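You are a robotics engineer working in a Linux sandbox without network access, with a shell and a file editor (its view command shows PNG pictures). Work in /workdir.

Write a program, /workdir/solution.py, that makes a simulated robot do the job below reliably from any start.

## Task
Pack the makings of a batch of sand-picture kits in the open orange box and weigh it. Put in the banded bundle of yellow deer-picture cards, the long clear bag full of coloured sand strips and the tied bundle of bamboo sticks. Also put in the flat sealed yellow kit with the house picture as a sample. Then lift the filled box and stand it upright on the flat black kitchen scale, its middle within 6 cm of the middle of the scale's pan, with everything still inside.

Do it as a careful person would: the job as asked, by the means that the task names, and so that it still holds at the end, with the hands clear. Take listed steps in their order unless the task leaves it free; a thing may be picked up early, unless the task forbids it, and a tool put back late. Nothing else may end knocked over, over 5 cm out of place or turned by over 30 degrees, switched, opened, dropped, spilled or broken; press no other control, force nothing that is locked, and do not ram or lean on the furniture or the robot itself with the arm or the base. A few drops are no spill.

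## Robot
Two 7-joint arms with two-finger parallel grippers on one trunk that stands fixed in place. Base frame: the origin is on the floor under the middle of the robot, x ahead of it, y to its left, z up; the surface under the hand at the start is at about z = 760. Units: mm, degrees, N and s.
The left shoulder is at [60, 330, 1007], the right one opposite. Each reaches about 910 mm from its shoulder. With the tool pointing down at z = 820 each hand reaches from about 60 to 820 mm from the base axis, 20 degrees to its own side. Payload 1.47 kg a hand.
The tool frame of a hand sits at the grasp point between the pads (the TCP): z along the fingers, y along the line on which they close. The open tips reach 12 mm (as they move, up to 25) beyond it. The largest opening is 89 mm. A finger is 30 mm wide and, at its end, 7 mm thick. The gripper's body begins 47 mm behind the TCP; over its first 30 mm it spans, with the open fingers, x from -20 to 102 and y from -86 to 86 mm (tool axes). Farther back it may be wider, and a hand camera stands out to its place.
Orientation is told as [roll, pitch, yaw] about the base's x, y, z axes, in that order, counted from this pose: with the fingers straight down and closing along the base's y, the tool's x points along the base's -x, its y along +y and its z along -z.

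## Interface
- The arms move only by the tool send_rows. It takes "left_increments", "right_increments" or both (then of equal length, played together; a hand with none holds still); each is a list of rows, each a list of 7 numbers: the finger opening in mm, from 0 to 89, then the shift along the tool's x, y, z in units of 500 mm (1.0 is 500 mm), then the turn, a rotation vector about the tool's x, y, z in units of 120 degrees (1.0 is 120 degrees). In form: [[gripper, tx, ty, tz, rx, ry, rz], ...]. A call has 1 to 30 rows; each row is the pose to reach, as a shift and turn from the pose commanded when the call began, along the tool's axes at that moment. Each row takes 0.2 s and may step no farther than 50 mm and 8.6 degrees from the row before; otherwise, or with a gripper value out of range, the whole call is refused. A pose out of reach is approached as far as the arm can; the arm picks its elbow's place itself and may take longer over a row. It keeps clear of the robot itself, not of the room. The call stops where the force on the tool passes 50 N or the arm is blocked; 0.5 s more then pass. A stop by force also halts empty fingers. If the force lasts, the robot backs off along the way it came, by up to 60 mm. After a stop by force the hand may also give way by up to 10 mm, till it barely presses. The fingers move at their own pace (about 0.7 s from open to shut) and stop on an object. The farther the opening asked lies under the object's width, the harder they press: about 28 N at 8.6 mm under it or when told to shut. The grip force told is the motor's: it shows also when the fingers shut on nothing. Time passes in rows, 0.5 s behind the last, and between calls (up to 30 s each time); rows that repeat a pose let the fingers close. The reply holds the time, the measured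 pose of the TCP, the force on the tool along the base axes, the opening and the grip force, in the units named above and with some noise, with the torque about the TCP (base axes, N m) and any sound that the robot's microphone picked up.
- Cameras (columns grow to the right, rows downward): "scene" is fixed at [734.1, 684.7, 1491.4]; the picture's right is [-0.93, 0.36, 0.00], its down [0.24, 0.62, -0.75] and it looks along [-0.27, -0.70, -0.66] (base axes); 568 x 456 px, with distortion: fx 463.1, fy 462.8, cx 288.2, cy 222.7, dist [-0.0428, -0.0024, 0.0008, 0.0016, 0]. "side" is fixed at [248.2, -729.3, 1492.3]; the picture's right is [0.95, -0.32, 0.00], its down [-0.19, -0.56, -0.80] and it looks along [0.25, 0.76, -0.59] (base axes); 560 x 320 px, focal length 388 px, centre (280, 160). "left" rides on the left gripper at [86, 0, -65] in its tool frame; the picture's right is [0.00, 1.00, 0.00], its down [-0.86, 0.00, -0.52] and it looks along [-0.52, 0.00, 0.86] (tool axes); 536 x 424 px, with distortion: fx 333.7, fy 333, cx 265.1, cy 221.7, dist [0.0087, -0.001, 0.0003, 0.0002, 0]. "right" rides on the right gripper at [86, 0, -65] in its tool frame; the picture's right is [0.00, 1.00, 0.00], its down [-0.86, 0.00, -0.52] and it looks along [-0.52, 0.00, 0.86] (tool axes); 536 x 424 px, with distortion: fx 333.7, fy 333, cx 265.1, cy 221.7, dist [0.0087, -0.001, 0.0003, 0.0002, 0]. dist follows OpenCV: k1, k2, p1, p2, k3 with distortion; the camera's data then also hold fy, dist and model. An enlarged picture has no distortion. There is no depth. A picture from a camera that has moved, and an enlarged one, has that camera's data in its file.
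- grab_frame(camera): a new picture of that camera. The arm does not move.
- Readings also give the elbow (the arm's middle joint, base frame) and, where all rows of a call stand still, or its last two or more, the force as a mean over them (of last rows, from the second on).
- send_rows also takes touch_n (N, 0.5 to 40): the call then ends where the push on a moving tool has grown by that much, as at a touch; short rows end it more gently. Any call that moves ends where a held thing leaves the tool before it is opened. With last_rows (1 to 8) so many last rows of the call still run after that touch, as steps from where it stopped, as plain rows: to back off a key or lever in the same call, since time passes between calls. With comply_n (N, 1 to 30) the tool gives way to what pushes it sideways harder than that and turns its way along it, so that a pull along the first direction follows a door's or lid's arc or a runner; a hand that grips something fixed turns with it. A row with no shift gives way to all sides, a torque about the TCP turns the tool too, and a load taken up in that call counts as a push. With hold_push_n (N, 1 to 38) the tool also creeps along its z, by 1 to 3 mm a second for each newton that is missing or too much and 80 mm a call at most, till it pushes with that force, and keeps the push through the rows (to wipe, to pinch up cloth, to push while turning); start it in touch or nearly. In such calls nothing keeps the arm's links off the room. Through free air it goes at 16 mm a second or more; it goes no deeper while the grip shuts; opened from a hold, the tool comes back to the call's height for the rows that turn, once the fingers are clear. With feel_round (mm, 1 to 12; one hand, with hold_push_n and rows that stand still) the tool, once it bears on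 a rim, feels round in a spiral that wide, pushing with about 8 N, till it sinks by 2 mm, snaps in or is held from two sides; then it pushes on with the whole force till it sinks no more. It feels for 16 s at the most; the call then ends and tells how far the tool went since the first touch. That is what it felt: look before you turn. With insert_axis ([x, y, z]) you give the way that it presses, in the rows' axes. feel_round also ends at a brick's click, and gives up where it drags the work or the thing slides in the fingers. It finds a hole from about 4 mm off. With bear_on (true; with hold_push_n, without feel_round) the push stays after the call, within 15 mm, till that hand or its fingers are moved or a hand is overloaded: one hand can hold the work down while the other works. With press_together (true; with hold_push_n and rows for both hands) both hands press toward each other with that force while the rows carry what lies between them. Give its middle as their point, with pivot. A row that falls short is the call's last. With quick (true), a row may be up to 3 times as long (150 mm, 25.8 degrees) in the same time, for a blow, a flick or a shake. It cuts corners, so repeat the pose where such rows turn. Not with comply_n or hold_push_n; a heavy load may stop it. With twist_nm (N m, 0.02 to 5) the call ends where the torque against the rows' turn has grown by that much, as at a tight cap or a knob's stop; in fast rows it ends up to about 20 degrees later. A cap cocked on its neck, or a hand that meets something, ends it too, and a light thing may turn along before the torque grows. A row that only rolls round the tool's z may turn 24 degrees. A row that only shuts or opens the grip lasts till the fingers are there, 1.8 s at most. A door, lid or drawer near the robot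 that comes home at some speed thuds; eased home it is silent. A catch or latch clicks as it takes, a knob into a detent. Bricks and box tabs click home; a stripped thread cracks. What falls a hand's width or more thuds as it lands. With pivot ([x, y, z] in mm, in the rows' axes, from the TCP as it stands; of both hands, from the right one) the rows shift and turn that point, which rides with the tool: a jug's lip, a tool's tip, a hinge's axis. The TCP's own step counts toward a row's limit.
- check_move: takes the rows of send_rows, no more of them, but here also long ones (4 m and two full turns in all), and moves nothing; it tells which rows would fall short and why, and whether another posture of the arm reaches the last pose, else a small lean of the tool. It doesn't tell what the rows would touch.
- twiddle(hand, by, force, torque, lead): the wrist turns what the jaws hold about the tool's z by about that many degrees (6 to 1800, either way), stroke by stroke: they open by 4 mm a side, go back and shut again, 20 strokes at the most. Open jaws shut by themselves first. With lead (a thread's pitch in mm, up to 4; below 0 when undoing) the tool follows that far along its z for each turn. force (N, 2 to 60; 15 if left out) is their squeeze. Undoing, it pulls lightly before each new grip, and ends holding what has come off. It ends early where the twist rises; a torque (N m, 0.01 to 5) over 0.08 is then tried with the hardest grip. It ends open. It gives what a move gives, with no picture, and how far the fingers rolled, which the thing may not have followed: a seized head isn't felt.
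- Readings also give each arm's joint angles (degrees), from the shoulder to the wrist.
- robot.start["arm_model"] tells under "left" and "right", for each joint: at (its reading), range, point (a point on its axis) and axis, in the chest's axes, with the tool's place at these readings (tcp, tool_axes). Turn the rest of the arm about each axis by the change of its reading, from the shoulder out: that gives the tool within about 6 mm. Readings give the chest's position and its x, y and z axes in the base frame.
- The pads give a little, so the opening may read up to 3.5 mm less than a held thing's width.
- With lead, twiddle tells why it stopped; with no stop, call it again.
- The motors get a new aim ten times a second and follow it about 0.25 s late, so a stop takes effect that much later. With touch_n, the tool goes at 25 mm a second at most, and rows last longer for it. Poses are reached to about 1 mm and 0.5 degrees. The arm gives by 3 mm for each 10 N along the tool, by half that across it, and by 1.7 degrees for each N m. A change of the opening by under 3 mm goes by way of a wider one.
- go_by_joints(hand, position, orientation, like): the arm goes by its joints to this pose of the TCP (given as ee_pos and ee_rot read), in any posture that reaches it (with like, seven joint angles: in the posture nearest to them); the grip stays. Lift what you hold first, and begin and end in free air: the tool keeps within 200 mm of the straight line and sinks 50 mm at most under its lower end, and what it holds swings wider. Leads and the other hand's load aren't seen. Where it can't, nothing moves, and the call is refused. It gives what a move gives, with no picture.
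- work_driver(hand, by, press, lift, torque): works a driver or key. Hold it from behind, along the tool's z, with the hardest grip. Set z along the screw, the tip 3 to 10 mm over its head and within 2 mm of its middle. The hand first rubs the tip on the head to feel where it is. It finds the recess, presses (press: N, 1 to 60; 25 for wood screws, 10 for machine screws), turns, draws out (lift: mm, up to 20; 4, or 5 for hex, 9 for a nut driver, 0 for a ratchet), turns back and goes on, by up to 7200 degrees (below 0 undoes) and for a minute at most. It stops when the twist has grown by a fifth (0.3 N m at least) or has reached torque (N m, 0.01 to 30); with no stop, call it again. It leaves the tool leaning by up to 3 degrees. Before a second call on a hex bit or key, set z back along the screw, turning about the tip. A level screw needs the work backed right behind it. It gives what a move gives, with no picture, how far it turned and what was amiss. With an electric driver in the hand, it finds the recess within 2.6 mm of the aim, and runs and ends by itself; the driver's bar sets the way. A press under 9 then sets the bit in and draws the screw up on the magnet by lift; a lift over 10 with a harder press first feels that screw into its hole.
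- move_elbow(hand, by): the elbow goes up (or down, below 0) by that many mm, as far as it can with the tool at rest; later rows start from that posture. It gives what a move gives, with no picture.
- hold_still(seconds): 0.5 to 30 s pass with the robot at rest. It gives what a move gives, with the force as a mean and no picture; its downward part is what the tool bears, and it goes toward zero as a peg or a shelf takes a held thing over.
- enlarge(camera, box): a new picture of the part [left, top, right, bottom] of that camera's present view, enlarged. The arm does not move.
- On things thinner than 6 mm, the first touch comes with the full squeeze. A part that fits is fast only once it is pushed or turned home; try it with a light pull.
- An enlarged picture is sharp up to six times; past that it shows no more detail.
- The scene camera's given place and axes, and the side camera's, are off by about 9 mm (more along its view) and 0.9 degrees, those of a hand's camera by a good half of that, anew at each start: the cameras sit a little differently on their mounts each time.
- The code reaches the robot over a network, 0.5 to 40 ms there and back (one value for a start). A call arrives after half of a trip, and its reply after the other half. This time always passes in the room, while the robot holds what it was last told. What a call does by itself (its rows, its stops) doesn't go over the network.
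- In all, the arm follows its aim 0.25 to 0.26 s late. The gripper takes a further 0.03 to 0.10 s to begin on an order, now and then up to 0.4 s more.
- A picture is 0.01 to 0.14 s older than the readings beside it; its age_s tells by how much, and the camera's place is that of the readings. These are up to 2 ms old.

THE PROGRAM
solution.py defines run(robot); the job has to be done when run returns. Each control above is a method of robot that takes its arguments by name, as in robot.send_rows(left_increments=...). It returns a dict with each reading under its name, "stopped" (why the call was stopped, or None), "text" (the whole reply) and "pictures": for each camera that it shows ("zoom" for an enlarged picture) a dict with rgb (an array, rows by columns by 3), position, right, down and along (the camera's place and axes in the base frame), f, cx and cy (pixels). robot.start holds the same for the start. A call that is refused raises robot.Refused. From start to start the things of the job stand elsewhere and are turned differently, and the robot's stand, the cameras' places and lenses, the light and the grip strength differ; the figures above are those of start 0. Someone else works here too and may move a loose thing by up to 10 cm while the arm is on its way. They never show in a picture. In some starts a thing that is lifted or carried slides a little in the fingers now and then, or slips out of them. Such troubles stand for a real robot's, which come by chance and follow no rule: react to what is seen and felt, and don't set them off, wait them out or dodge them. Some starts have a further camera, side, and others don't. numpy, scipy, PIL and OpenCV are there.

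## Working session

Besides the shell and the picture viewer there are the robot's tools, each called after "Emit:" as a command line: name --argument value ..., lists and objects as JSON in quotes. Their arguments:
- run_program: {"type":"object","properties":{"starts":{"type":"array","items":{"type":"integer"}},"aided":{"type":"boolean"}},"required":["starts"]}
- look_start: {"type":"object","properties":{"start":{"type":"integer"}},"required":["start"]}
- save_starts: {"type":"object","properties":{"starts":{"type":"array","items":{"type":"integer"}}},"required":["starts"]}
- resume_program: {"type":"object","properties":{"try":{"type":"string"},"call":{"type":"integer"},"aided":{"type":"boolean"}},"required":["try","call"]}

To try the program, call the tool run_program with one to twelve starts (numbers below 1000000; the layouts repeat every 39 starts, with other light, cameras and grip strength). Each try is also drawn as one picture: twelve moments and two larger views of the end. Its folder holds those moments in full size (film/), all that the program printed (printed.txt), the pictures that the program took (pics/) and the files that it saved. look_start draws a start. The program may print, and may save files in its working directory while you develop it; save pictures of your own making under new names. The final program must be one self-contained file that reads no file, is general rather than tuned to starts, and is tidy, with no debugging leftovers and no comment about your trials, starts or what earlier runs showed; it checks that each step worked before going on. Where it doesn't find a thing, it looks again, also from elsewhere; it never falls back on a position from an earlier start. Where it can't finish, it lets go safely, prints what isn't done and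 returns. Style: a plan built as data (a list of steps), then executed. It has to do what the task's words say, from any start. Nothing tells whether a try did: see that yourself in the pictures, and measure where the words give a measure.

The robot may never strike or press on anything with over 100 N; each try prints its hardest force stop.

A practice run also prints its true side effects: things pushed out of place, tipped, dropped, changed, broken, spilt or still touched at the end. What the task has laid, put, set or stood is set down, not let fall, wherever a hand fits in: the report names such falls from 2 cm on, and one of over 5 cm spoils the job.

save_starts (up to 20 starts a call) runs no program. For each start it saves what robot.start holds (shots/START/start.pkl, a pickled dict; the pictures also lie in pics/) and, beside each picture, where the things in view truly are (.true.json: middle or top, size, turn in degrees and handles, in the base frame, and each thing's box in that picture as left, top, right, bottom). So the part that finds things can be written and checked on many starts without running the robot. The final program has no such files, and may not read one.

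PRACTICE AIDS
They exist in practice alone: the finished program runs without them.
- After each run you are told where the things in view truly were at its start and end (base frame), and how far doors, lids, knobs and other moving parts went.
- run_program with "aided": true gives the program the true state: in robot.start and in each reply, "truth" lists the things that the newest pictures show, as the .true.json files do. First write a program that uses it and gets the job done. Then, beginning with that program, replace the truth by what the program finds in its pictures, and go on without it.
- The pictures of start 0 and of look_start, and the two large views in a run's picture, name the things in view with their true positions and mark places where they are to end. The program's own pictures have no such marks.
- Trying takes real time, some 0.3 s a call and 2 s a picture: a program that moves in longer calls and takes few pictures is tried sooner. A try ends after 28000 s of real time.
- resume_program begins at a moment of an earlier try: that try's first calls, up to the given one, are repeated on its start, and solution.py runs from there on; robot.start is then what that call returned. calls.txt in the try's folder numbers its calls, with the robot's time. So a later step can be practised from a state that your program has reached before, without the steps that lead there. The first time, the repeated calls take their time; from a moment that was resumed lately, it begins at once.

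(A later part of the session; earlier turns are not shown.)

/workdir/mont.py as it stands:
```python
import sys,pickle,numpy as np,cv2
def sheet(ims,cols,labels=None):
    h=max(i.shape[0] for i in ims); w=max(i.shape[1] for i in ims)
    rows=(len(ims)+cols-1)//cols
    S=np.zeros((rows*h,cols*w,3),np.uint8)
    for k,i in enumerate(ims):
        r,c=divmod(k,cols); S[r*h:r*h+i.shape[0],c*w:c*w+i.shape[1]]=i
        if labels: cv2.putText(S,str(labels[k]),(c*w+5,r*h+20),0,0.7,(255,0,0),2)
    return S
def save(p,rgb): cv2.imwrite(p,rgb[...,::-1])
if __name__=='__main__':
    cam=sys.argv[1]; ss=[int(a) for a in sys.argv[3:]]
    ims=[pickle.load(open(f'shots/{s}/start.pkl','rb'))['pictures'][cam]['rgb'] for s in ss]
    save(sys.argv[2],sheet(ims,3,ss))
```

View /workdir/v/a.png

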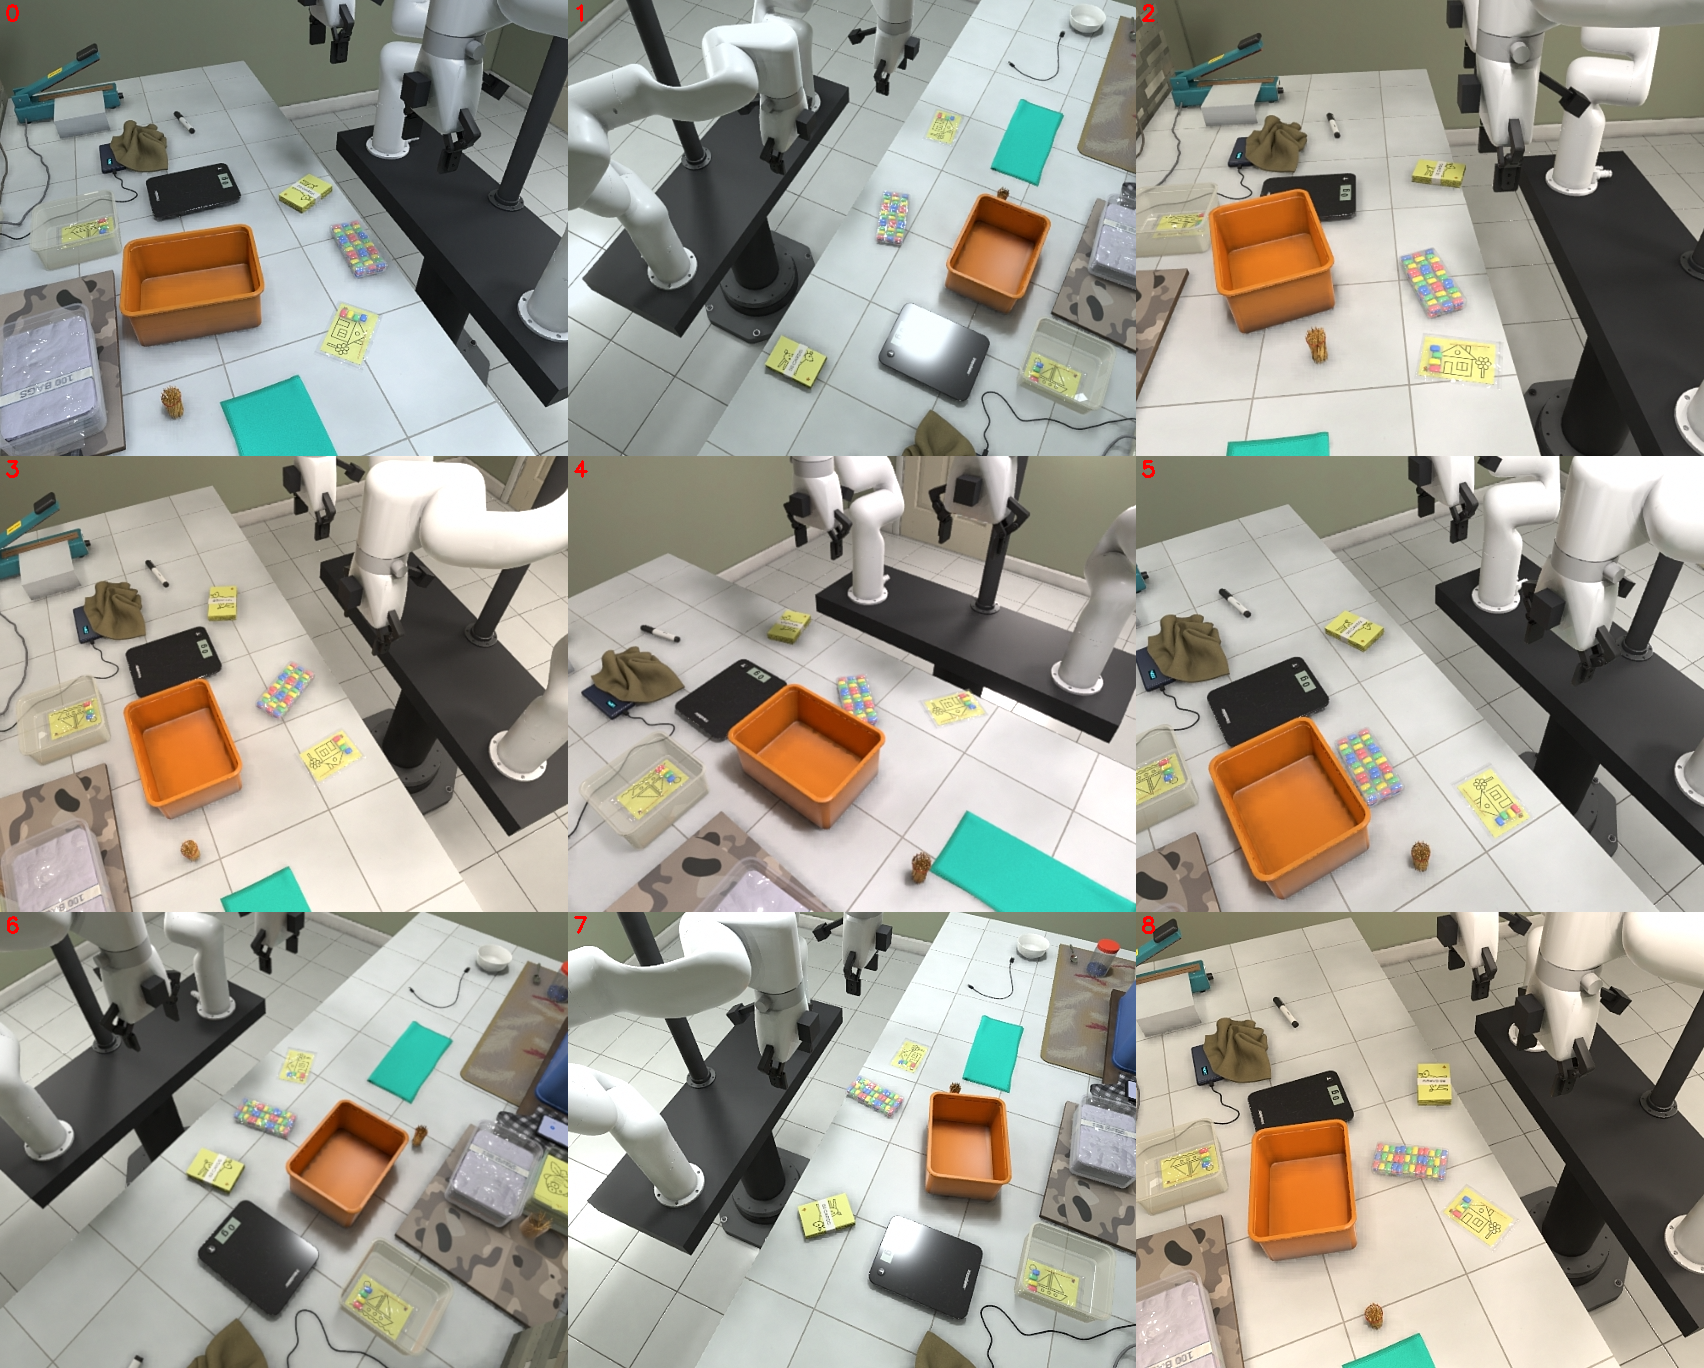

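View /workdir/v/b.png

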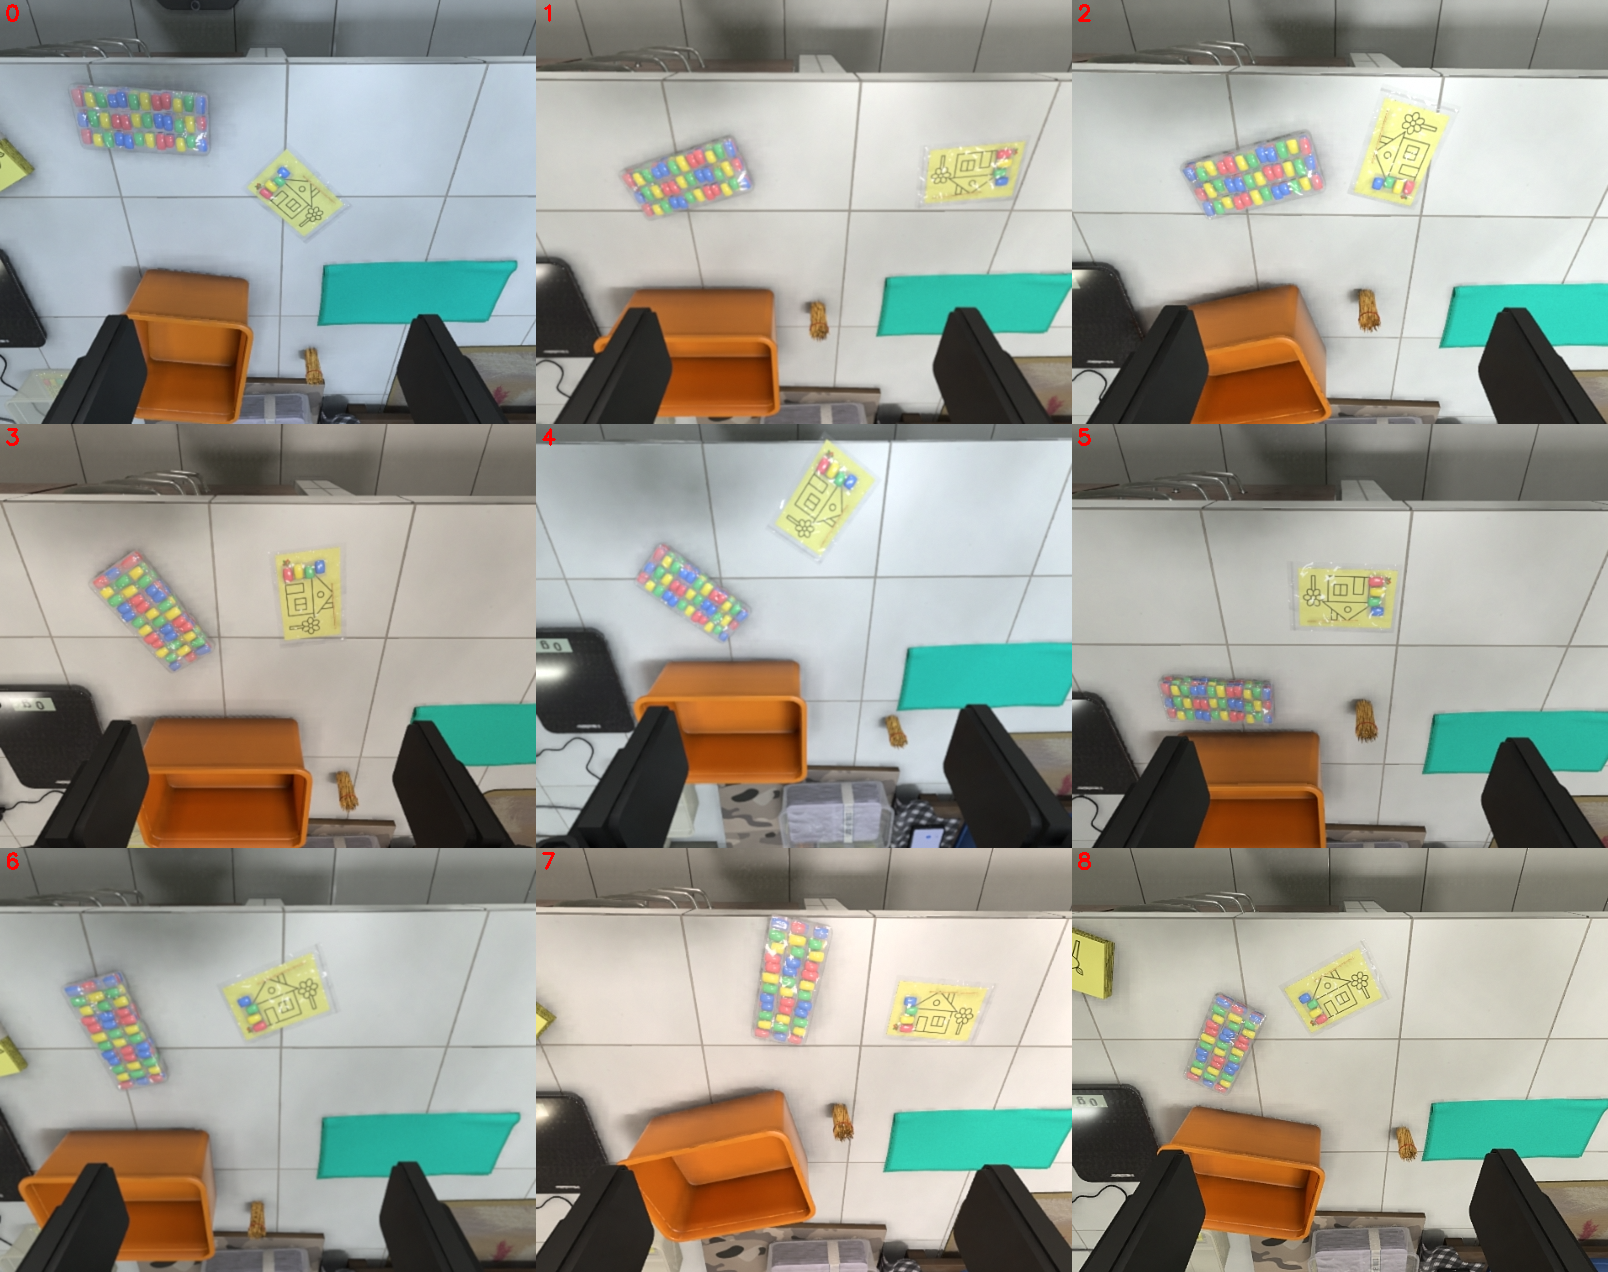

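```bash
cd /workdir; cat > lib0.py <<'E'
import numpy as np
from scipy.spatial.transform import Rotation as Rot
R0=np.diag([-1.,1,-1])
def rpy(r,p,y): return Rot.from_euler('xyz',[r,p,y],degrees=True).as_matrix()@R0
def torpy(R): return Rot.from_matrix(R@R0).as_euler('xyz',degrees=True)
class Rig:
    def __init__(s,robot):
        s.r=robot; s.last=robot.start; s.grip={'left':89.,'right':89.}; s.truth={}
        s.upd(robot.start)
    def upd(s,o):
        if 'left_ee_pos' in o: s.last=o
        for t in o.get('truth',[]) or []: s.truth[t['name']]=t
        return o
    def pose(s,h): return np.array(s.last[h+'_ee_pos'],float),rpy(*s.last[h+'_ee_rot'])
    def rows(s,h,p,R,g,n):
        p0,Ra=s.pose(h)
        d=Ra.T@(np.array(p,float)-p0); rv=Rot.from_matrix(Ra.T@R).as_rotvec(degrees=True)
        return [[g,*(d*k/n/500),*(rv*k/n/120)] for k in range(1,n+1)]
    def nrows(s,h,p,R,step,turn):
        p0,Ra=s.pose(h)
        return int(max(1,np.ceil(np.linalg.norm(np.array(p)-p0)/step),np.ceil(np.degrees(Rot.from_matrix(Ra.T@R).magnitude())/turn)))
    def move(s,h,p=None,R=None,g=None,step=40,turn=7,hold=0,say=True,**kw):
        if g is not None: s.grip[h]=g
        if p is None: p=s.pose(h)[0]
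        if R is None: R=s.pose(h)[1]
        while True:
            n=s.nrows(h,p,R,step,turn)
            rows=s.rows(h,p,R,s.grip[h],n); rows+= [rows[-1]]*hold
            o=s.upd(s.r.send_rows(**{h+'_increments':[[float(x) for x in r] for r in rows[:30]]},**kw))
            if n<=30 or o['stopped']: break
        if say: s.say(h)
        return o
    def both(s,tg,step=40,turn=7,hold=0,**kw):
        n=max(s.nrows(h,p,R,step,turn) for h,(p,R) in tg.items())
        a={}
        for h,(p,R) in tg.items():
            r=s.rows(h,p,R,s.grip[h],n); r+=[r[-1]]*hold
            a[h+'_increments']=[[float(x) for x in q] for q in r[:30]]
        o=s.upd(s.r.send_rows(**a,**kw))
        for h in tg: s.say(h)
        return o
    def say(s,h):
        o=s.last
        print(f"t{o['t']} {h} {o[h+'_ee_pos']} {o[h+'_ee_rot']} F{o[h+'_wrist_force']} T{o[h+'_ft_torque']} w{o[h+'_grip_width']} f{o[h+'_finger_force']} q{o[h+'_joint angles']} stop={o['stopped']} pics={list(o.get('pictures',{}))}")
E
cat > solution.py <<'E'
import sys,os,time
def run(robot):
    print(os.getcwd(), os.listdir('.'), sys.path, __file__ if '__file__' in globals() else None)
    print(os.path.exists('/workdir/lib0.py'))
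    print([a for a in dir(robot) if not a.startswith('_')])
E
cat lib0.py > solution.py; cat >> solution.py <<'E'
def run(robot):
    g=Rig(robot)
    print(robot.start.get('truth'))
    T=g.truth
    k=np.array(T['stiff sealed kit']['centre'])
    o=g.move('left',[k[0]-10,k[1],860],rpy(0,0,0))
    print(o['text']); print(o.keys())
    o=robot.grab_frame(camera='left'); print(o.keys(),o['text'])
    g.move('left',[k[0]-80,k[1],820],rpy(0,-30,0))
    robot.grab_frame(camera='left')
    c=np.array(T['card bundle']['centre'])
    g.move('right',[c[0]-10,c[1],860],rpy(0,0,0))
    robot.grab_frame(camera='right')
    g.move('left',[500,200,1050],rpy(0,0,0))
    g.move('left',[680,66,1000],rpy(0,0,0))
    robot.grab_frame(camera='left')
    g.move('left',[740,278,900],rpy(0,0,0))
    robot.grab_frame(camera='left')
    g.move('left',[420,200,900],rpy(0,0,0))
    robot.grab_frame(camera='scene')
    robot.grab_frame(camera='side')
    o=robot.check_move(left_increments=[[89,-1.0,0,0,0,0,0]]); print(o)
E
```

```text
(no output)
```

Emit:
run_program --starts '[0]' --aided true

```text
start 0: the program ran to its end; ended at 16 s after 15 calls; force stops 0; side effects: none; picture: runs/003_start0/film.png
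truly, at the start (base frame, mm): card bundle middle [384.0, -177.0, 770.0], turned 28.0 degrees; orange delivery box middle [711.0, 66.0, 815.0], turned -8.0 degrees; bag of sand strips middle [351.0, 45.0, 772.0], turned -4.0 degrees; stick bundle middle [794.0, 278.0, 792.0], turned 36.0 degrees; stiff sealed kit middle [462.0, 237.0, 764.0], turned 46.0 degrees; kitchen scale pan top [668.0, -290.0, 778.0], turned -90.0 degrees
truly, at the end (base frame, mm): card bundle middle [384.0, -177.0, 770.0], turned 28.0 degrees; orange delivery box middle [711.0, 66.0, 815.0], turned -8.0 degrees; bag of sand strips middle [351.0, 45.0, 772.0], turned -4.0 degrees; stick bundle middle [794.0, 278.0, 792.0], turned 36.0 degrees; stiff sealed kit middle [468.0, 306.0, 764.0], turned 47.0 degrees; kitchen scale pan top [668.0, -290.0, 778.0], turned -90.0 degrees; kitchen scale tare button middle [564.0, -345.0, 779.0], slid to -0.0 (shut 0.0, open 2.0); top stock drawer middle [540.0, -170.0, 614.0], slid to 0.0 (shut 0.0, open 475.0); kitchen scale middle [650.0, -290.0, 769.0], turned -90.0 degrees; green mat middle [648.0, 436.0, 761.0], its own corners [[723.0, 285.0, 761.0], [714.0, 585.0, 761.0], [708.0, 588.0, 763.0], [718.0, 288.0, 763.0]], 52% lying open
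truly, parts that move: kitchen scale tare button slides from 0 (shut) to 2 (open) mm: -0 at the start, -0 to -0 on the way, -0 at the end; top stock drawer slides from 0 (shut) to 475 (open) mm: 0 at the start, 0 to 0 on the way, 0 at the end
.3 left [681.2, 65.8, 1001.8] [0.0, 0.0, -0.1] F[0.2, -0.7, 0.1] T[0.03, -0.03, 0.01] w88.8 f0.1 q[35.2, 56.7, -43.3, 31.8, 35.3, 98.4, -166.3] stop=None pics=[]
t13.0 left [740.2, 277.3, 898.6] [0.1, 0.0, -0.1] F[-0.2, -1.4, 0.3] T[0.03, 0.0, 0.0] w88.8 f0.1 q[4.0, 48.9, 0.8, 56.2, -0.7, 74.9, -175.4] stop=None pics=[]
t16.1 left [420.9, 199.4, 899.4] [-0.4, -0.1, 0.1] F[0.0, 0.2, -1.1] T[0.0, -0.03, -0.01] w88.8 f0.0 q[11.2, -11.5, 8.4, 141.0, 2.6, 50.2, -162.2] stop=None pics=[]
{'stopped': None, 'text': 'left hand would fall short: row 1 (row 1: the arm is stretched; short by 162.0 mm and 0.0 degrees; no clear posture reaches the last pose from here)', 'left hand would fall short': 'row 1 (row 1: the arm is stretched; short by 162.0 mm and 0.0 degrees; no clear posture reaches the last pose from here)', 'truth': [{'name': 'card bundle', 'centre': [384.0, -177.0, 770.0], 'size': [118.0, 77.0, 20.0], 'yaw': 28.0, 'tilt': 0, 'foot_top_z': [760.0, 780.0]}, {'name': 'orange delivery box', 'centre': [711.0, 66.0, 815.0], 'size': [250.0, 190.0, 110.0], 'yaw': -8.0, 'tilt': 0, 'foot_top_z': [760.0, 870.0]}, {'name': 'bag of sand strips', 'centre': [351.0, 45.0, 772.0], 'size': [77.0, 158.0, 24.0], 'yaw': -4.0, 'tilt': 0, 'foot_top_z': [760.0, 784.0]}, {'name': 'stick bundle', 'centre': [794.0, 278.0, 792.0], 'size': [31.0, 31.0, 64.0], 'yaw': 36.0, 'tilt': 0, 'foot_top_z': [760.0, 824.0]}, {'name': 'stiff sealed kit', 'centre': [468.0, 306.0, 764.0], 'size': [136.0, 92.0, 7.0], 'yaw': 47.0, 'tilt': 0, 'foot_top_z': [760.0, 767.0]}, {'name':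 'kitchen scale pan', 'top': [668.0, -290.0, 778.0], 'size': [146.0, 140.0], 'yaw': -90.0}, {'name': 'kitchen scale tare button', 'centre': [564.0, -345.0, 779.0], 'handles': [[564.0, -345.0, 781.0]], 'moves': 'slides', 'axis': [0.0, 0.0, -1.0], 'now': -0.0, 'shut_open': [0.0, 2.0]}, {'name': 'top stock drawer', 'centre': [540.0, -170.0, 614.0], 'handles': [[290.0, -170.0, 628.0]], 'moves': 'slides', 'axis': [-1.0, 0.0, 0.0], 'now': 0.0, 'shut_open': [0.0, 475.0]}, {'name': 'kitchen scale', 'centre': [650.0, -290.0, 769.0], 'size': [170.0, 220.0, 18.0], 'yaw': -90.0, 'tilt': 0, 'foot_top_z': [760.0, 778.0]}, {'name': 'green mat', 'centre': [648.0, 436.0, 761.0], 'corners': [[723.0, 285.0, 761.0], [714.0, 585.0, 761.0], [573.0, 585.0, 761.0], [582.0, 284.0, 761.0]], 'top_z': 769.0, 'own_corners': [[723.0, 285.0, 761.0], [714.0, 585.0, 761.0], [708.0, 588.0, 763.0], [718.0, 288.0, 763.0]], 'lies_open': 0.52}], 'pictures': {}}
```

```bash
cd /workdir; ls runs/003_start0 runs/003_start0/*/; cat runs/003_start0/calls.txt | cut -c1-200; cut -c1-400 runs/003_start0/printed.txt | head -70
```

```text
runs/003_start0:
calls.txt
film
film.png
pics
printed.txt
solution.py

runs/003_start0/film/:
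00_0s.png
01_0s.png
02_6s.png
03_6s.png
04_6s.png
05_13s.png
06_13s.png
07_16s.png
08_16s.png
09_16s.png
10_16s.png
11_16s.png

runs/003_start0/pics/:
000_left.json
000_left.png
000_right.json
000_right.png
000_scene.json
000_scene.png
000_side.json
000_side.png
002_left.json
002_left.png
004_left.json
004_left.png
007_right.json
007_right.png
010_left.json
010_left.png
013_left.json
013_left.png
015_scene.json
015_scene.png
016_side.json
016_side.png
1 2.1 s send_rows
2 2.1 s grab_frame
3 3.6 s send_rows
4 3.6 s grab_frame
5 5.8 s send_rows
6 5.8 s grab_frame
7 7.8 s send_rows
8 10.3 s send_rows
9 10.3 s grab_frame
10 13.0 s send_rows
11 13.0 s grab_frame
12 16.1 s send_rows
13 16.1 s grab_frame
14 16.1 s grab_frame
15 16.1 s check_move
[{'name': 'card bundle', 'centre': [384.0, -177.0, 770.0], 'size': [118.0, 77.0, 20.0], 'yaw': 28.0, 'tilt': 0, 'foot_top_z': [760.0, 780.0]}, {'name': 'orange delivery box', 'centre': [711.0, 66.0, 815.0], 'size': [250.0, 190.0, 110.0], 'yaw': -8.0, 'tilt': 0, 'foot_top_z': [760.0, 870.0]}, {'name': 'bag of sand strips', 'centre': [351.0, 45.0, 772.0], 'size': [77.0, 158.0, 24.0], 'yaw': -4.0, 't
t2.1 left [451.3, 237.9, 860.0] [0.1, 0.3, 0.0] F[0.3, 0.2, 0.2] T[0.01, 0.0, -0.01] w88.8 f0.0 q[83.5, -9.6, -69.9, 139.6, -12.8, 44.7, -157.0] stop=None pics=[]
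t: 2.1
left_ee_pos: [451.3, 237.9, 860.0]
left_ee_rot: [0.1, 0.3, 0.0]
left_wrist_force: [0.3, 0.2, 0.2]
left_ft_torque: [0.01, 0.0, -0.01]
left_grip_width: 88.8
left_finger_force: 0.0
left_joint angles: [83.5, -9.6, -69.9, 139.6, -12.8, 44.7, -157.0]
left_elbow: [105.9, 366.3, 1297.5]
right_ee_pos: [376.9, -105.9, 1167.1]
right_ee_rot: [0.0, 0.0, 0.0]
right_wrist_force: [-0.2, -0.5, -0.3]
right_ft_torque: [-0.02, 0.01, 0.01]
right_grip_width: 89.0
right_finger_force: 0.1
right_joint angles: [52.0, -14.8, -13.5, 98.8, -3.4, 95.6, -141.4]
right_elbow: [52.7, -360.7, 1304.7]
left joints allow a turn about the tool's z of: [50.0, -340.0]
chest position: [0.1, -0.1, 1007.0]
chest axes: [[1.0, 0.0001, 0.0], [-0.0001, 1.0, 0.0], [0.0, 0.0, 1.0]]
dict_keys(['stopped', 'text', 't', 'left_ee_pos', 'left_ee_rot', 'left_wrist_force', 'left_ft_torque', 'left_grip_width', 'left_finger_force', 'left_joint angles', 'left_elbow', 'right_ee_pos', 'right_ee_rot', 'right_wrist_force', 'right_ft_torque', 'right_grip_width', 'right_finger_force', 'right_joint angles', 'right_elbow', "left joints allow a turn about the tool's z of", 'chest position', 'ch
dict_keys(['stopped', 'text', 'taken', 'truth', 'pictures']) taken
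t3.6 left [382.7, 236.3, 820.7] [-0.4, -30.4, 0.2] F[0.0, -0.2, -0.2] T[-0.02, 0.0, -0.02] w88.8 f0.0 q[43.3, -18.1, -38.0, 165.6, -100.3, 12.7, -79.2] stop=None pics=[]
t5.8 right [373.7, -177.9, 860.4] [0.0, 0.2, 0.0] F[-0.2, -0.3, -0.8] T[-0.02, -0.02, 0.03] w89.0 f0.0 q[46.4, -14.4, -20.9, 150.3, -7.3, 43.6, -148.5] stop=None pics=[]
t7.8 left [499.1, 199.4, 1048.8] [0.2, 0.1, 0.0] F[1.5, -0.3, 0.3] T[0.02, 0.01, -0.01] w88.8 f0.1 q[77.4, -7.9, -57.1, 108.0, -7.0, 76.6, -157.8] stop=None pics=[]
t10.3 left [681.2, 65.8, 1001.8] [0.0, 0.0, -0.1] F[0.2, -0.7, 0.1] T[0.03, -0.03, 0.01] w88.8 f0.1 q[35.2, 56.7, -43.3, 31.8, 35.3, 98.4, -166.3] stop=None pics=[]
t13.0 left [740.2, 277.3, 898.6] [0.1, 0.0, -0.1] F[-0.2, -1.4, 0.3] T[0.03, 0.0, 0.0] w88.8 f0.1 q[4.0, 48.9, 0.8, 56.2, -0.7, 74.9, -175.4] stop=None pics=[]
t16.1 left [420.9, 199.4, 899.4] [-0.4, -0.1, 0.1] F[0.0, 0.2, -1.1] T[0.0, -0.03, -0.01] w88.8 f0.0 q[11.2, -11.5, 8.4, 141.0, 2.6, 50.2, -162.2] stop=None pics=[]
{'stopped': None, 'text': 'left hand would fall short: row 1 (row 1: the arm is stretched; short by 162.0 mm and 0.0 degrees; no clear posture reaches the last pose from here)', 'left hand would fall short': 'row 1 (row 1: the arm is stretched; short by 162.0 mm and 0.0 degrees; no clear posture reaches the last pose from here)', 'truth': [{'name': 'card bundle', 'centre': [384.0, -177.0, 770.0], 
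```

View /workdir/runs/003_start0/film.png

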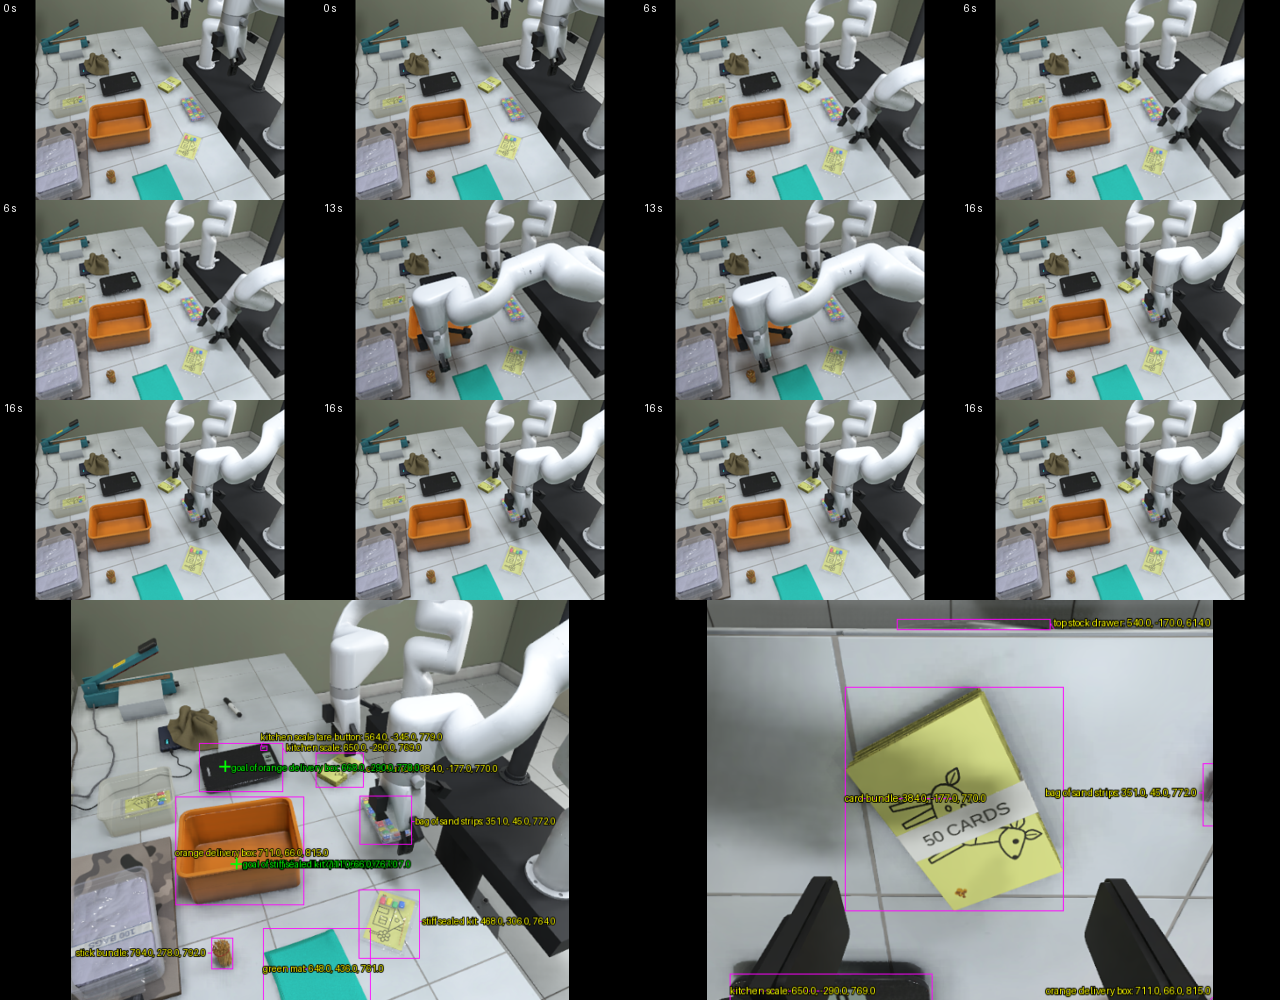

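```bash
cd /workdir; cat > sh.py <<'E'
import sys,cv2,numpy as np,os
from mont import sheet
out=sys.argv[1]; cols=int(sys.argv[2]); fs=sys.argv[3:]
sc=float(os.environ.get('SC',1))
ims=[cv2.imread(f) for f in fs]
if sc!=1: ims=[cv2.resize(i,None,fx=sc,fy=sc,interpolation=cv2.INTER_AREA) for i in ims]
cv2.imwrite(out,sheet(ims,cols,[os.path.basename(f)[:-4] for f in fs]))
E
P=runs/003_start0/pics; python3 sh.py v/a.png 3 $P/002_left.png $P/004_left.png $P/010_left.png $P/013_left.png $P/015_scene.png $P/016_side.png
```

```text
(no output)
```

View /workdir/v/a.png

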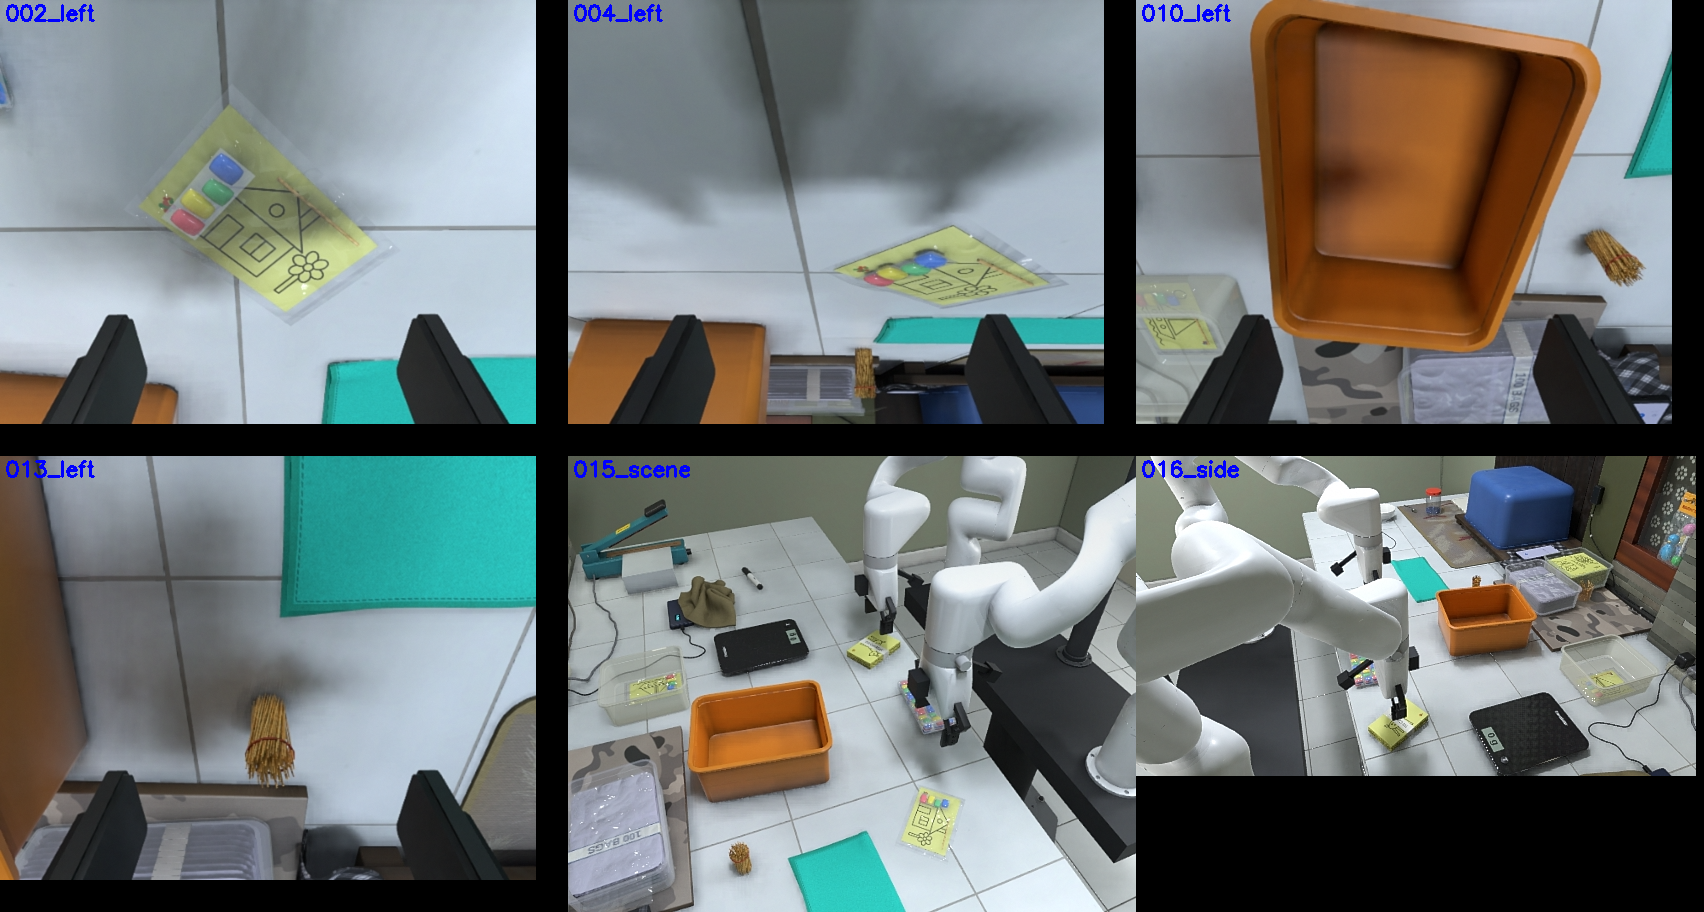

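```bash
cd /workdir; cat > cam0.py <<'E'
import json,numpy as np,cv2
def load(f):
    c=json.load(open(f+'.json')); c={k:(np.array(v,float) if isinstance(v,list) else v) for k,v in c.items()}
    c['rgb']=cv2.imread(f+'.png')[...,::-1].copy(); return c
def project(c,P):
    d=np.asarray(P,float)-c['position']; z=d@c['along']; x=d@c['right']/z; y=d@c['down']/z
    if 'dist' in c:
        k1,k2,p1,p2,k3=c['dist']; r=x*x+y*y; g=1+k1*r+k2*r*r+k3*r**3
        x,y=x*g+2*p1*x*y+p2*(r+2*x*x), y*g+p1*(r+2*y*y)+2*p2*x*y
    return np.stack([c['f']*x+c['cx'],c.get('fy',c['f'])*y+c['cy']],-1)
def ortho(c,ctr,yaw,z,size,res):
    u=(np.arange(int(size[0]/res))+.5)*res-size[0]/2; v=(np.arange(int(size[1]/res))+.5)*res-size[1]/2
    U,V=np.meshgrid(u,-v); a=np.radians(yaw)
    P=np.stack([ctr[0]+U*np.cos(a)-V*np.sin(a),ctr[1]+U*np.sin(a)+V*np.cos(a),np.full_like(U,z)],-1)
    p=project(c,P).astype(np.float32)
    return cv2.remap(c['rgb'],p[...,0],p[...,1],cv2.INTER_CUBIC)
def grid(im,res,step=10):
    im=im.copy(); h,w=im.shape[:2]
    for k in range(-40,41):
        x=int(w/2+k*step/res); y=int(h/2-k*step/res); L=14 if k%5==0 else 6
        cv2.line(im,(x,h//2-L),(x,h//2+L),(255,0,0),1); cv2.line(im,(w//2-L,y),(w//2+L,y),(255,0,0),1)
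    return im
E
python3 -c "
from cam0 import *; from mont import *
P='runs/003_start0/pics/'
a=grid(ortho(load(P+'002_left'),(462,237),46,762,(200,140),.25),.25)
b=grid(ortho(load(P+'007_right'),(384,-177),28,780,(200,140),.25),.25)
c=grid(ortho(load(P+'010_left'),(711,66),-8,870,(320,224),.4),.4)
d=grid(ortho(load(P+'010_left'),(711,66),-8,763,(320,224),.4),.4)
save('v/a.png',sheet([a,b,c,d],2))"
```

```text
(no output)
```

View /workdir/v/a.png

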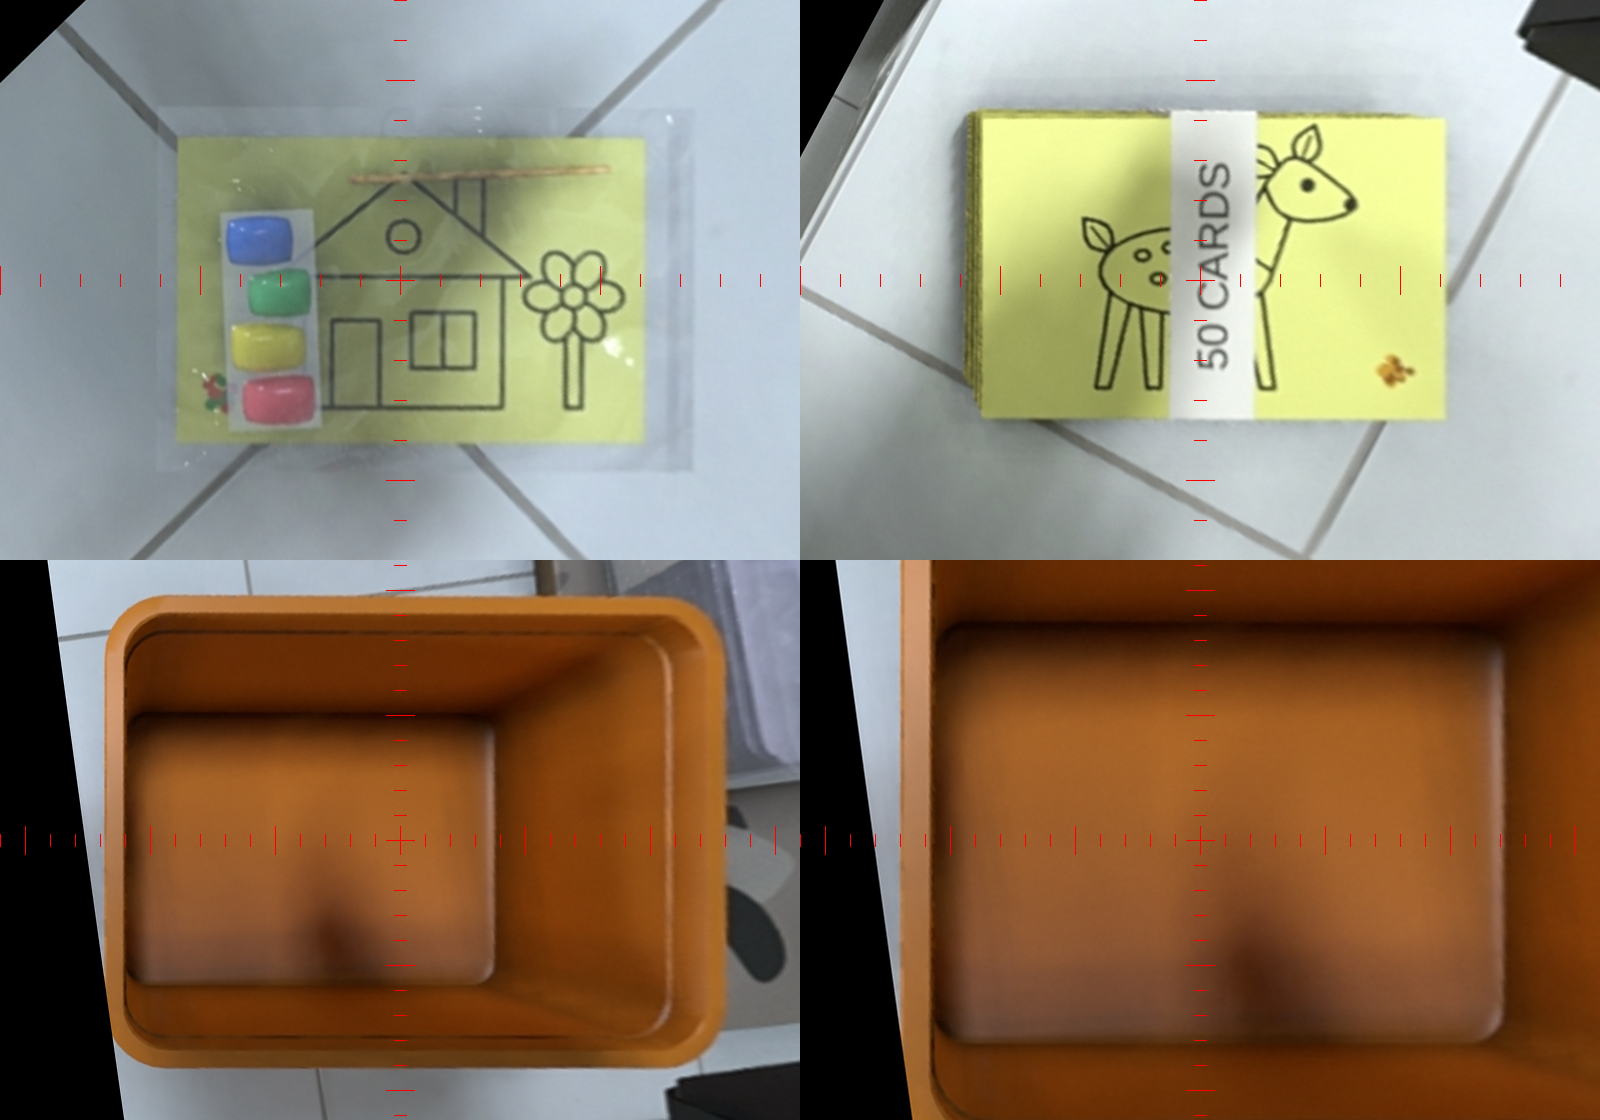

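```bash
cd /workdir; cat lib0.py > solution.py; cat >> solution.py <<'E'
def run(robot):
    g=Rig(robot); T=g.truth; h='left'
    K=lambda:T['stiff sealed kit']
    def kp(x,y,z):
        a=np.radians(K()['yaw']); c=K()['centre']
        return np.array([c[0]+x*np.cos(a)-y*np.sin(a),c[1]+x*np.sin(a)+y*np.cos(a),z])
    g.move(h,kp(0,0,830),rpy(0,0,K()['yaw']),g=0)
    g.move(h,kp(0,0,800),rpy(0,0,K()['yaw']),g=0,hold=3)
    for x,y in [(0,90),(20,0),(-33,-10),(-33,33),(20,50),(20,47),(78,0),(-72,0),(55,0)]:
        R=rpy(0,0,K()['yaw'])
        g.move(h,kp(x,y,800),R,say=False)
        g.move(h,kp(x,y,780),R,step=1,touch_n=2)
        o=g.upd(robot.hold_still(seconds=0.5))
        print('probe',x,y,o['left_ee_pos'][2],o['left_wrist_force'],K())
        g.move(h,g.pose(h)[0]+[0,0,15],R,say=False)
    # open grasp across the kit
    g.move(h,kp(0,0,800),R,g=89,hold=3)
    g.move(h,kp(0,0,768),R,step=1.2,touch_n=2)
    robot.grab_frame(camera='left')
    g.move(h,g=0,hold=5); print(K())
    robot.grab_frame(camera='left')
    g.move(h,g.pose(h)[0]+[0,0,15],R); print(K())
    robot.grab_frame(camera='left')
E
```

```text
(no output)
```

Emit:
run_program --starts '[3]' --aided true

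```text
start 3: the program ran to its end; ended at 75 s after 45 calls; force stops 0; side effects: none; picture: runs/004_start3/film.png
truly, at the start (base frame, mm): card bundle middle [514.0, -389.0, 770.0], turned -111.0 degrees; orange delivery box middle [740.0, 40.0, 815.0], turned -90.0 degrees; bag of sand strips middle [473.0, -38.0, 772.0], turned -58.0 degrees; stick bundle middle [793.0, 241.0, 792.0], turned 6.0 degrees; stiff sealed kit middle [455.0, 159.0, 764.0], turned 7.0 degrees; kitchen scale pan top [718.0, -240.0, 778.0], turned -90.0 degrees; kitchen scale tare button middle [614.0, -295.0, 779.0], slid to -0.0 (shut 0.0, open 2.0)
truly, at the end (base frame, mm): card bundle middle [514.0, -389.0, 770.0], turned -111.0 degrees; orange delivery box middle [740.0, 40.0, 815.0], turned -90.0 degrees; bag of sand strips middle [473.0, -38.0, 772.0], turned -58.0 degrees; stick bundle middle [793.0, 241.0, 792.0], turned 6.0 degrees; stiff sealed kit middle [454.0, 157.0, 764.0], turned 8.0 degrees; kitchen scale pan top [718.0, -240.0, 778.0], turned -90.0 degrees; top stock drawer middle [590.0, -120.0, 614.0], slid to 0.0 (shut 0.0, open 475.0); green mat middle [698.0, 486.0, 761.0], its own corners [[773.0, 335.0, 761.0], [764.0, 635.0, 761.0], [758.0, 638.0, 763.0], [768.0, 338.0, 763.0]], 52% lying open; second stock drawer middle [590.0, -120.0, 492.0], slid to 0.0 (shut 0.0, open 475.0); kitchen scale tare button middle [614.0, -295.0, 779.0], slid to -0.0 (shut 0.0, open 2.0)
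truly, parts that move: kitchen scale tare button slides from 0 (shut) to 2 (open) mm: -0 at the start, -0 to -0 on the way, -0 at the end; top stock drawer slides from 0 (shut) to 475 (open) mm: 0 at the start, 0 to 0 on the way, 0 at the end; second stock drawer slides from 0 (shut) to 475 (open) mm: 0 at the start, 0 to 0 on the way, 0 at the end
e force on the tool changed by as much as was asked; the commanded pose now lies on the row's line, as far along as the tool got pics=[]
probe 78 0 787.2 [0.3, 0.0, 0.7] {'name': 'stiff sealed kit', 'centre': [455.0, 159.0, 764.0], 'size': [136.0, 92.0, 7.0], 'yaw': 8.0, 'tilt': 0, 'foot_top_z': [760.0, 767.0]}
t51.8 left [383.5, 148.9, 787.2] [0.1, 0.2, 7.7] F[0.1, 0.0, 0.0] T[0.01, 0.01, 0.01] w0.2 f22.2 q[36.9, 2.1, -7.6, 149.2, 0.7, 28.8, -143.7] stop=stopped in row 13 (left hand): the force on the tool changed by as much as was asked; the commanded pose now lies on the row's line, as far along as the tool got pics=[]
probe -72 0 787.2 [0.3, -0.2, 0.7] {'name': 'stiff sealed kit', 'centre': [455.0, 159.0, 764.0], 'size': [136.0, 92.0, 7.0], 'yaw': 8.0, 'tilt': 0, 'foot_top_z': [760.0, 767.0]}
t58.8 left [510.1, 165.9, 787.4] [-0.2, -0.2, 8.1] F[0.0, 0.2, 0.1] T[-0.02, 0.02, 0.01] w0.2 f21.8 q[29.0, 18.3, -9.0, 126.7, 5.1, 35.0, -155.5] stop=stopped in row 16 (left hand): the force on the tool changed by as much as was asked; the commanded pose now lies on the row's line, as far along as the tool got pics=[]
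probe 55 0 787.4 [-0.2, 0.2, -0.6] {'name': 'stiff sealed kit', 'centre': [455.0, 159.0, 764.0], 'size': [136.0, 92.0, 7.0], 'yaw': 8.0, 'tilt': 0, 'foot_top_z': [760.0, 767.0]}
t62.2 left [455.8, 159.0, 799.7] [0.0, 0.1, 7.9] F[-0.2, 0.2, 0.8] T[0.02, 0.03, 0.0] w89.0 f0.0 q[31.3, 9.5, -7.9, 136.6, 2.4, 34.1, -150.5] stop=None pics=[]
t67.3 left [455.4, 158.6, 774.9] [0.0, 0.1, 7.9] F[-0.1, -0.3, 1.2] T[0.01, 0.04, 0.01] w89.0 f0.2 q[30.8, 13.2, -7.2, 137.0, 3.3, 30.0, -151.1] stop=stopped in row 23 (left hand): the force on the tool changed by as much as was asked; the commanded pose now lies on the row's line, as far along as the tool got pics=[]
t73.9 left [460.3, 157.3, 787.1] [-0.4, -0.5, 8.0] F[-0.2, 1.5, 21.8] T[0.02, 0.14, 0.02] w1.4 f4.3 q[30.7, 11.8, -7.2, 136.5, 3.0, 31.2, -150.8] stop=None pics=[]
{'name': 'stiff sealed kit', 'centre': [456.0, 157.0, 763.0], 'size': [136.0, 92.0, 7.0], 'yaw': 8.0, 'tilt': 0, 'foot_top_z': [760.0, 767.0]}
t75.0 left [455.0, 158.0, 789.3] [0.4, 0.2, 8.0] F[-0.4, 0.1, 0.0] T[-0.01, -0.01, -0.02] w0.0 f22.5 q[30.9, 11.2, -7.2, 136.6, 2.0, 32.7, -149.9] stop=stopped in row 1 (left hand): the held thing left the tool; the commanded pose is now the measured one pics=[]
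{'name': 'stiff sealed kit', 'centre': [454.0, 157.0, 764.0], 'size': [136.0, 92.0, 7.0], 'yaw': 8.0, 'tilt': 0, 'foot_top_z': [760.0, 767.0]}
```

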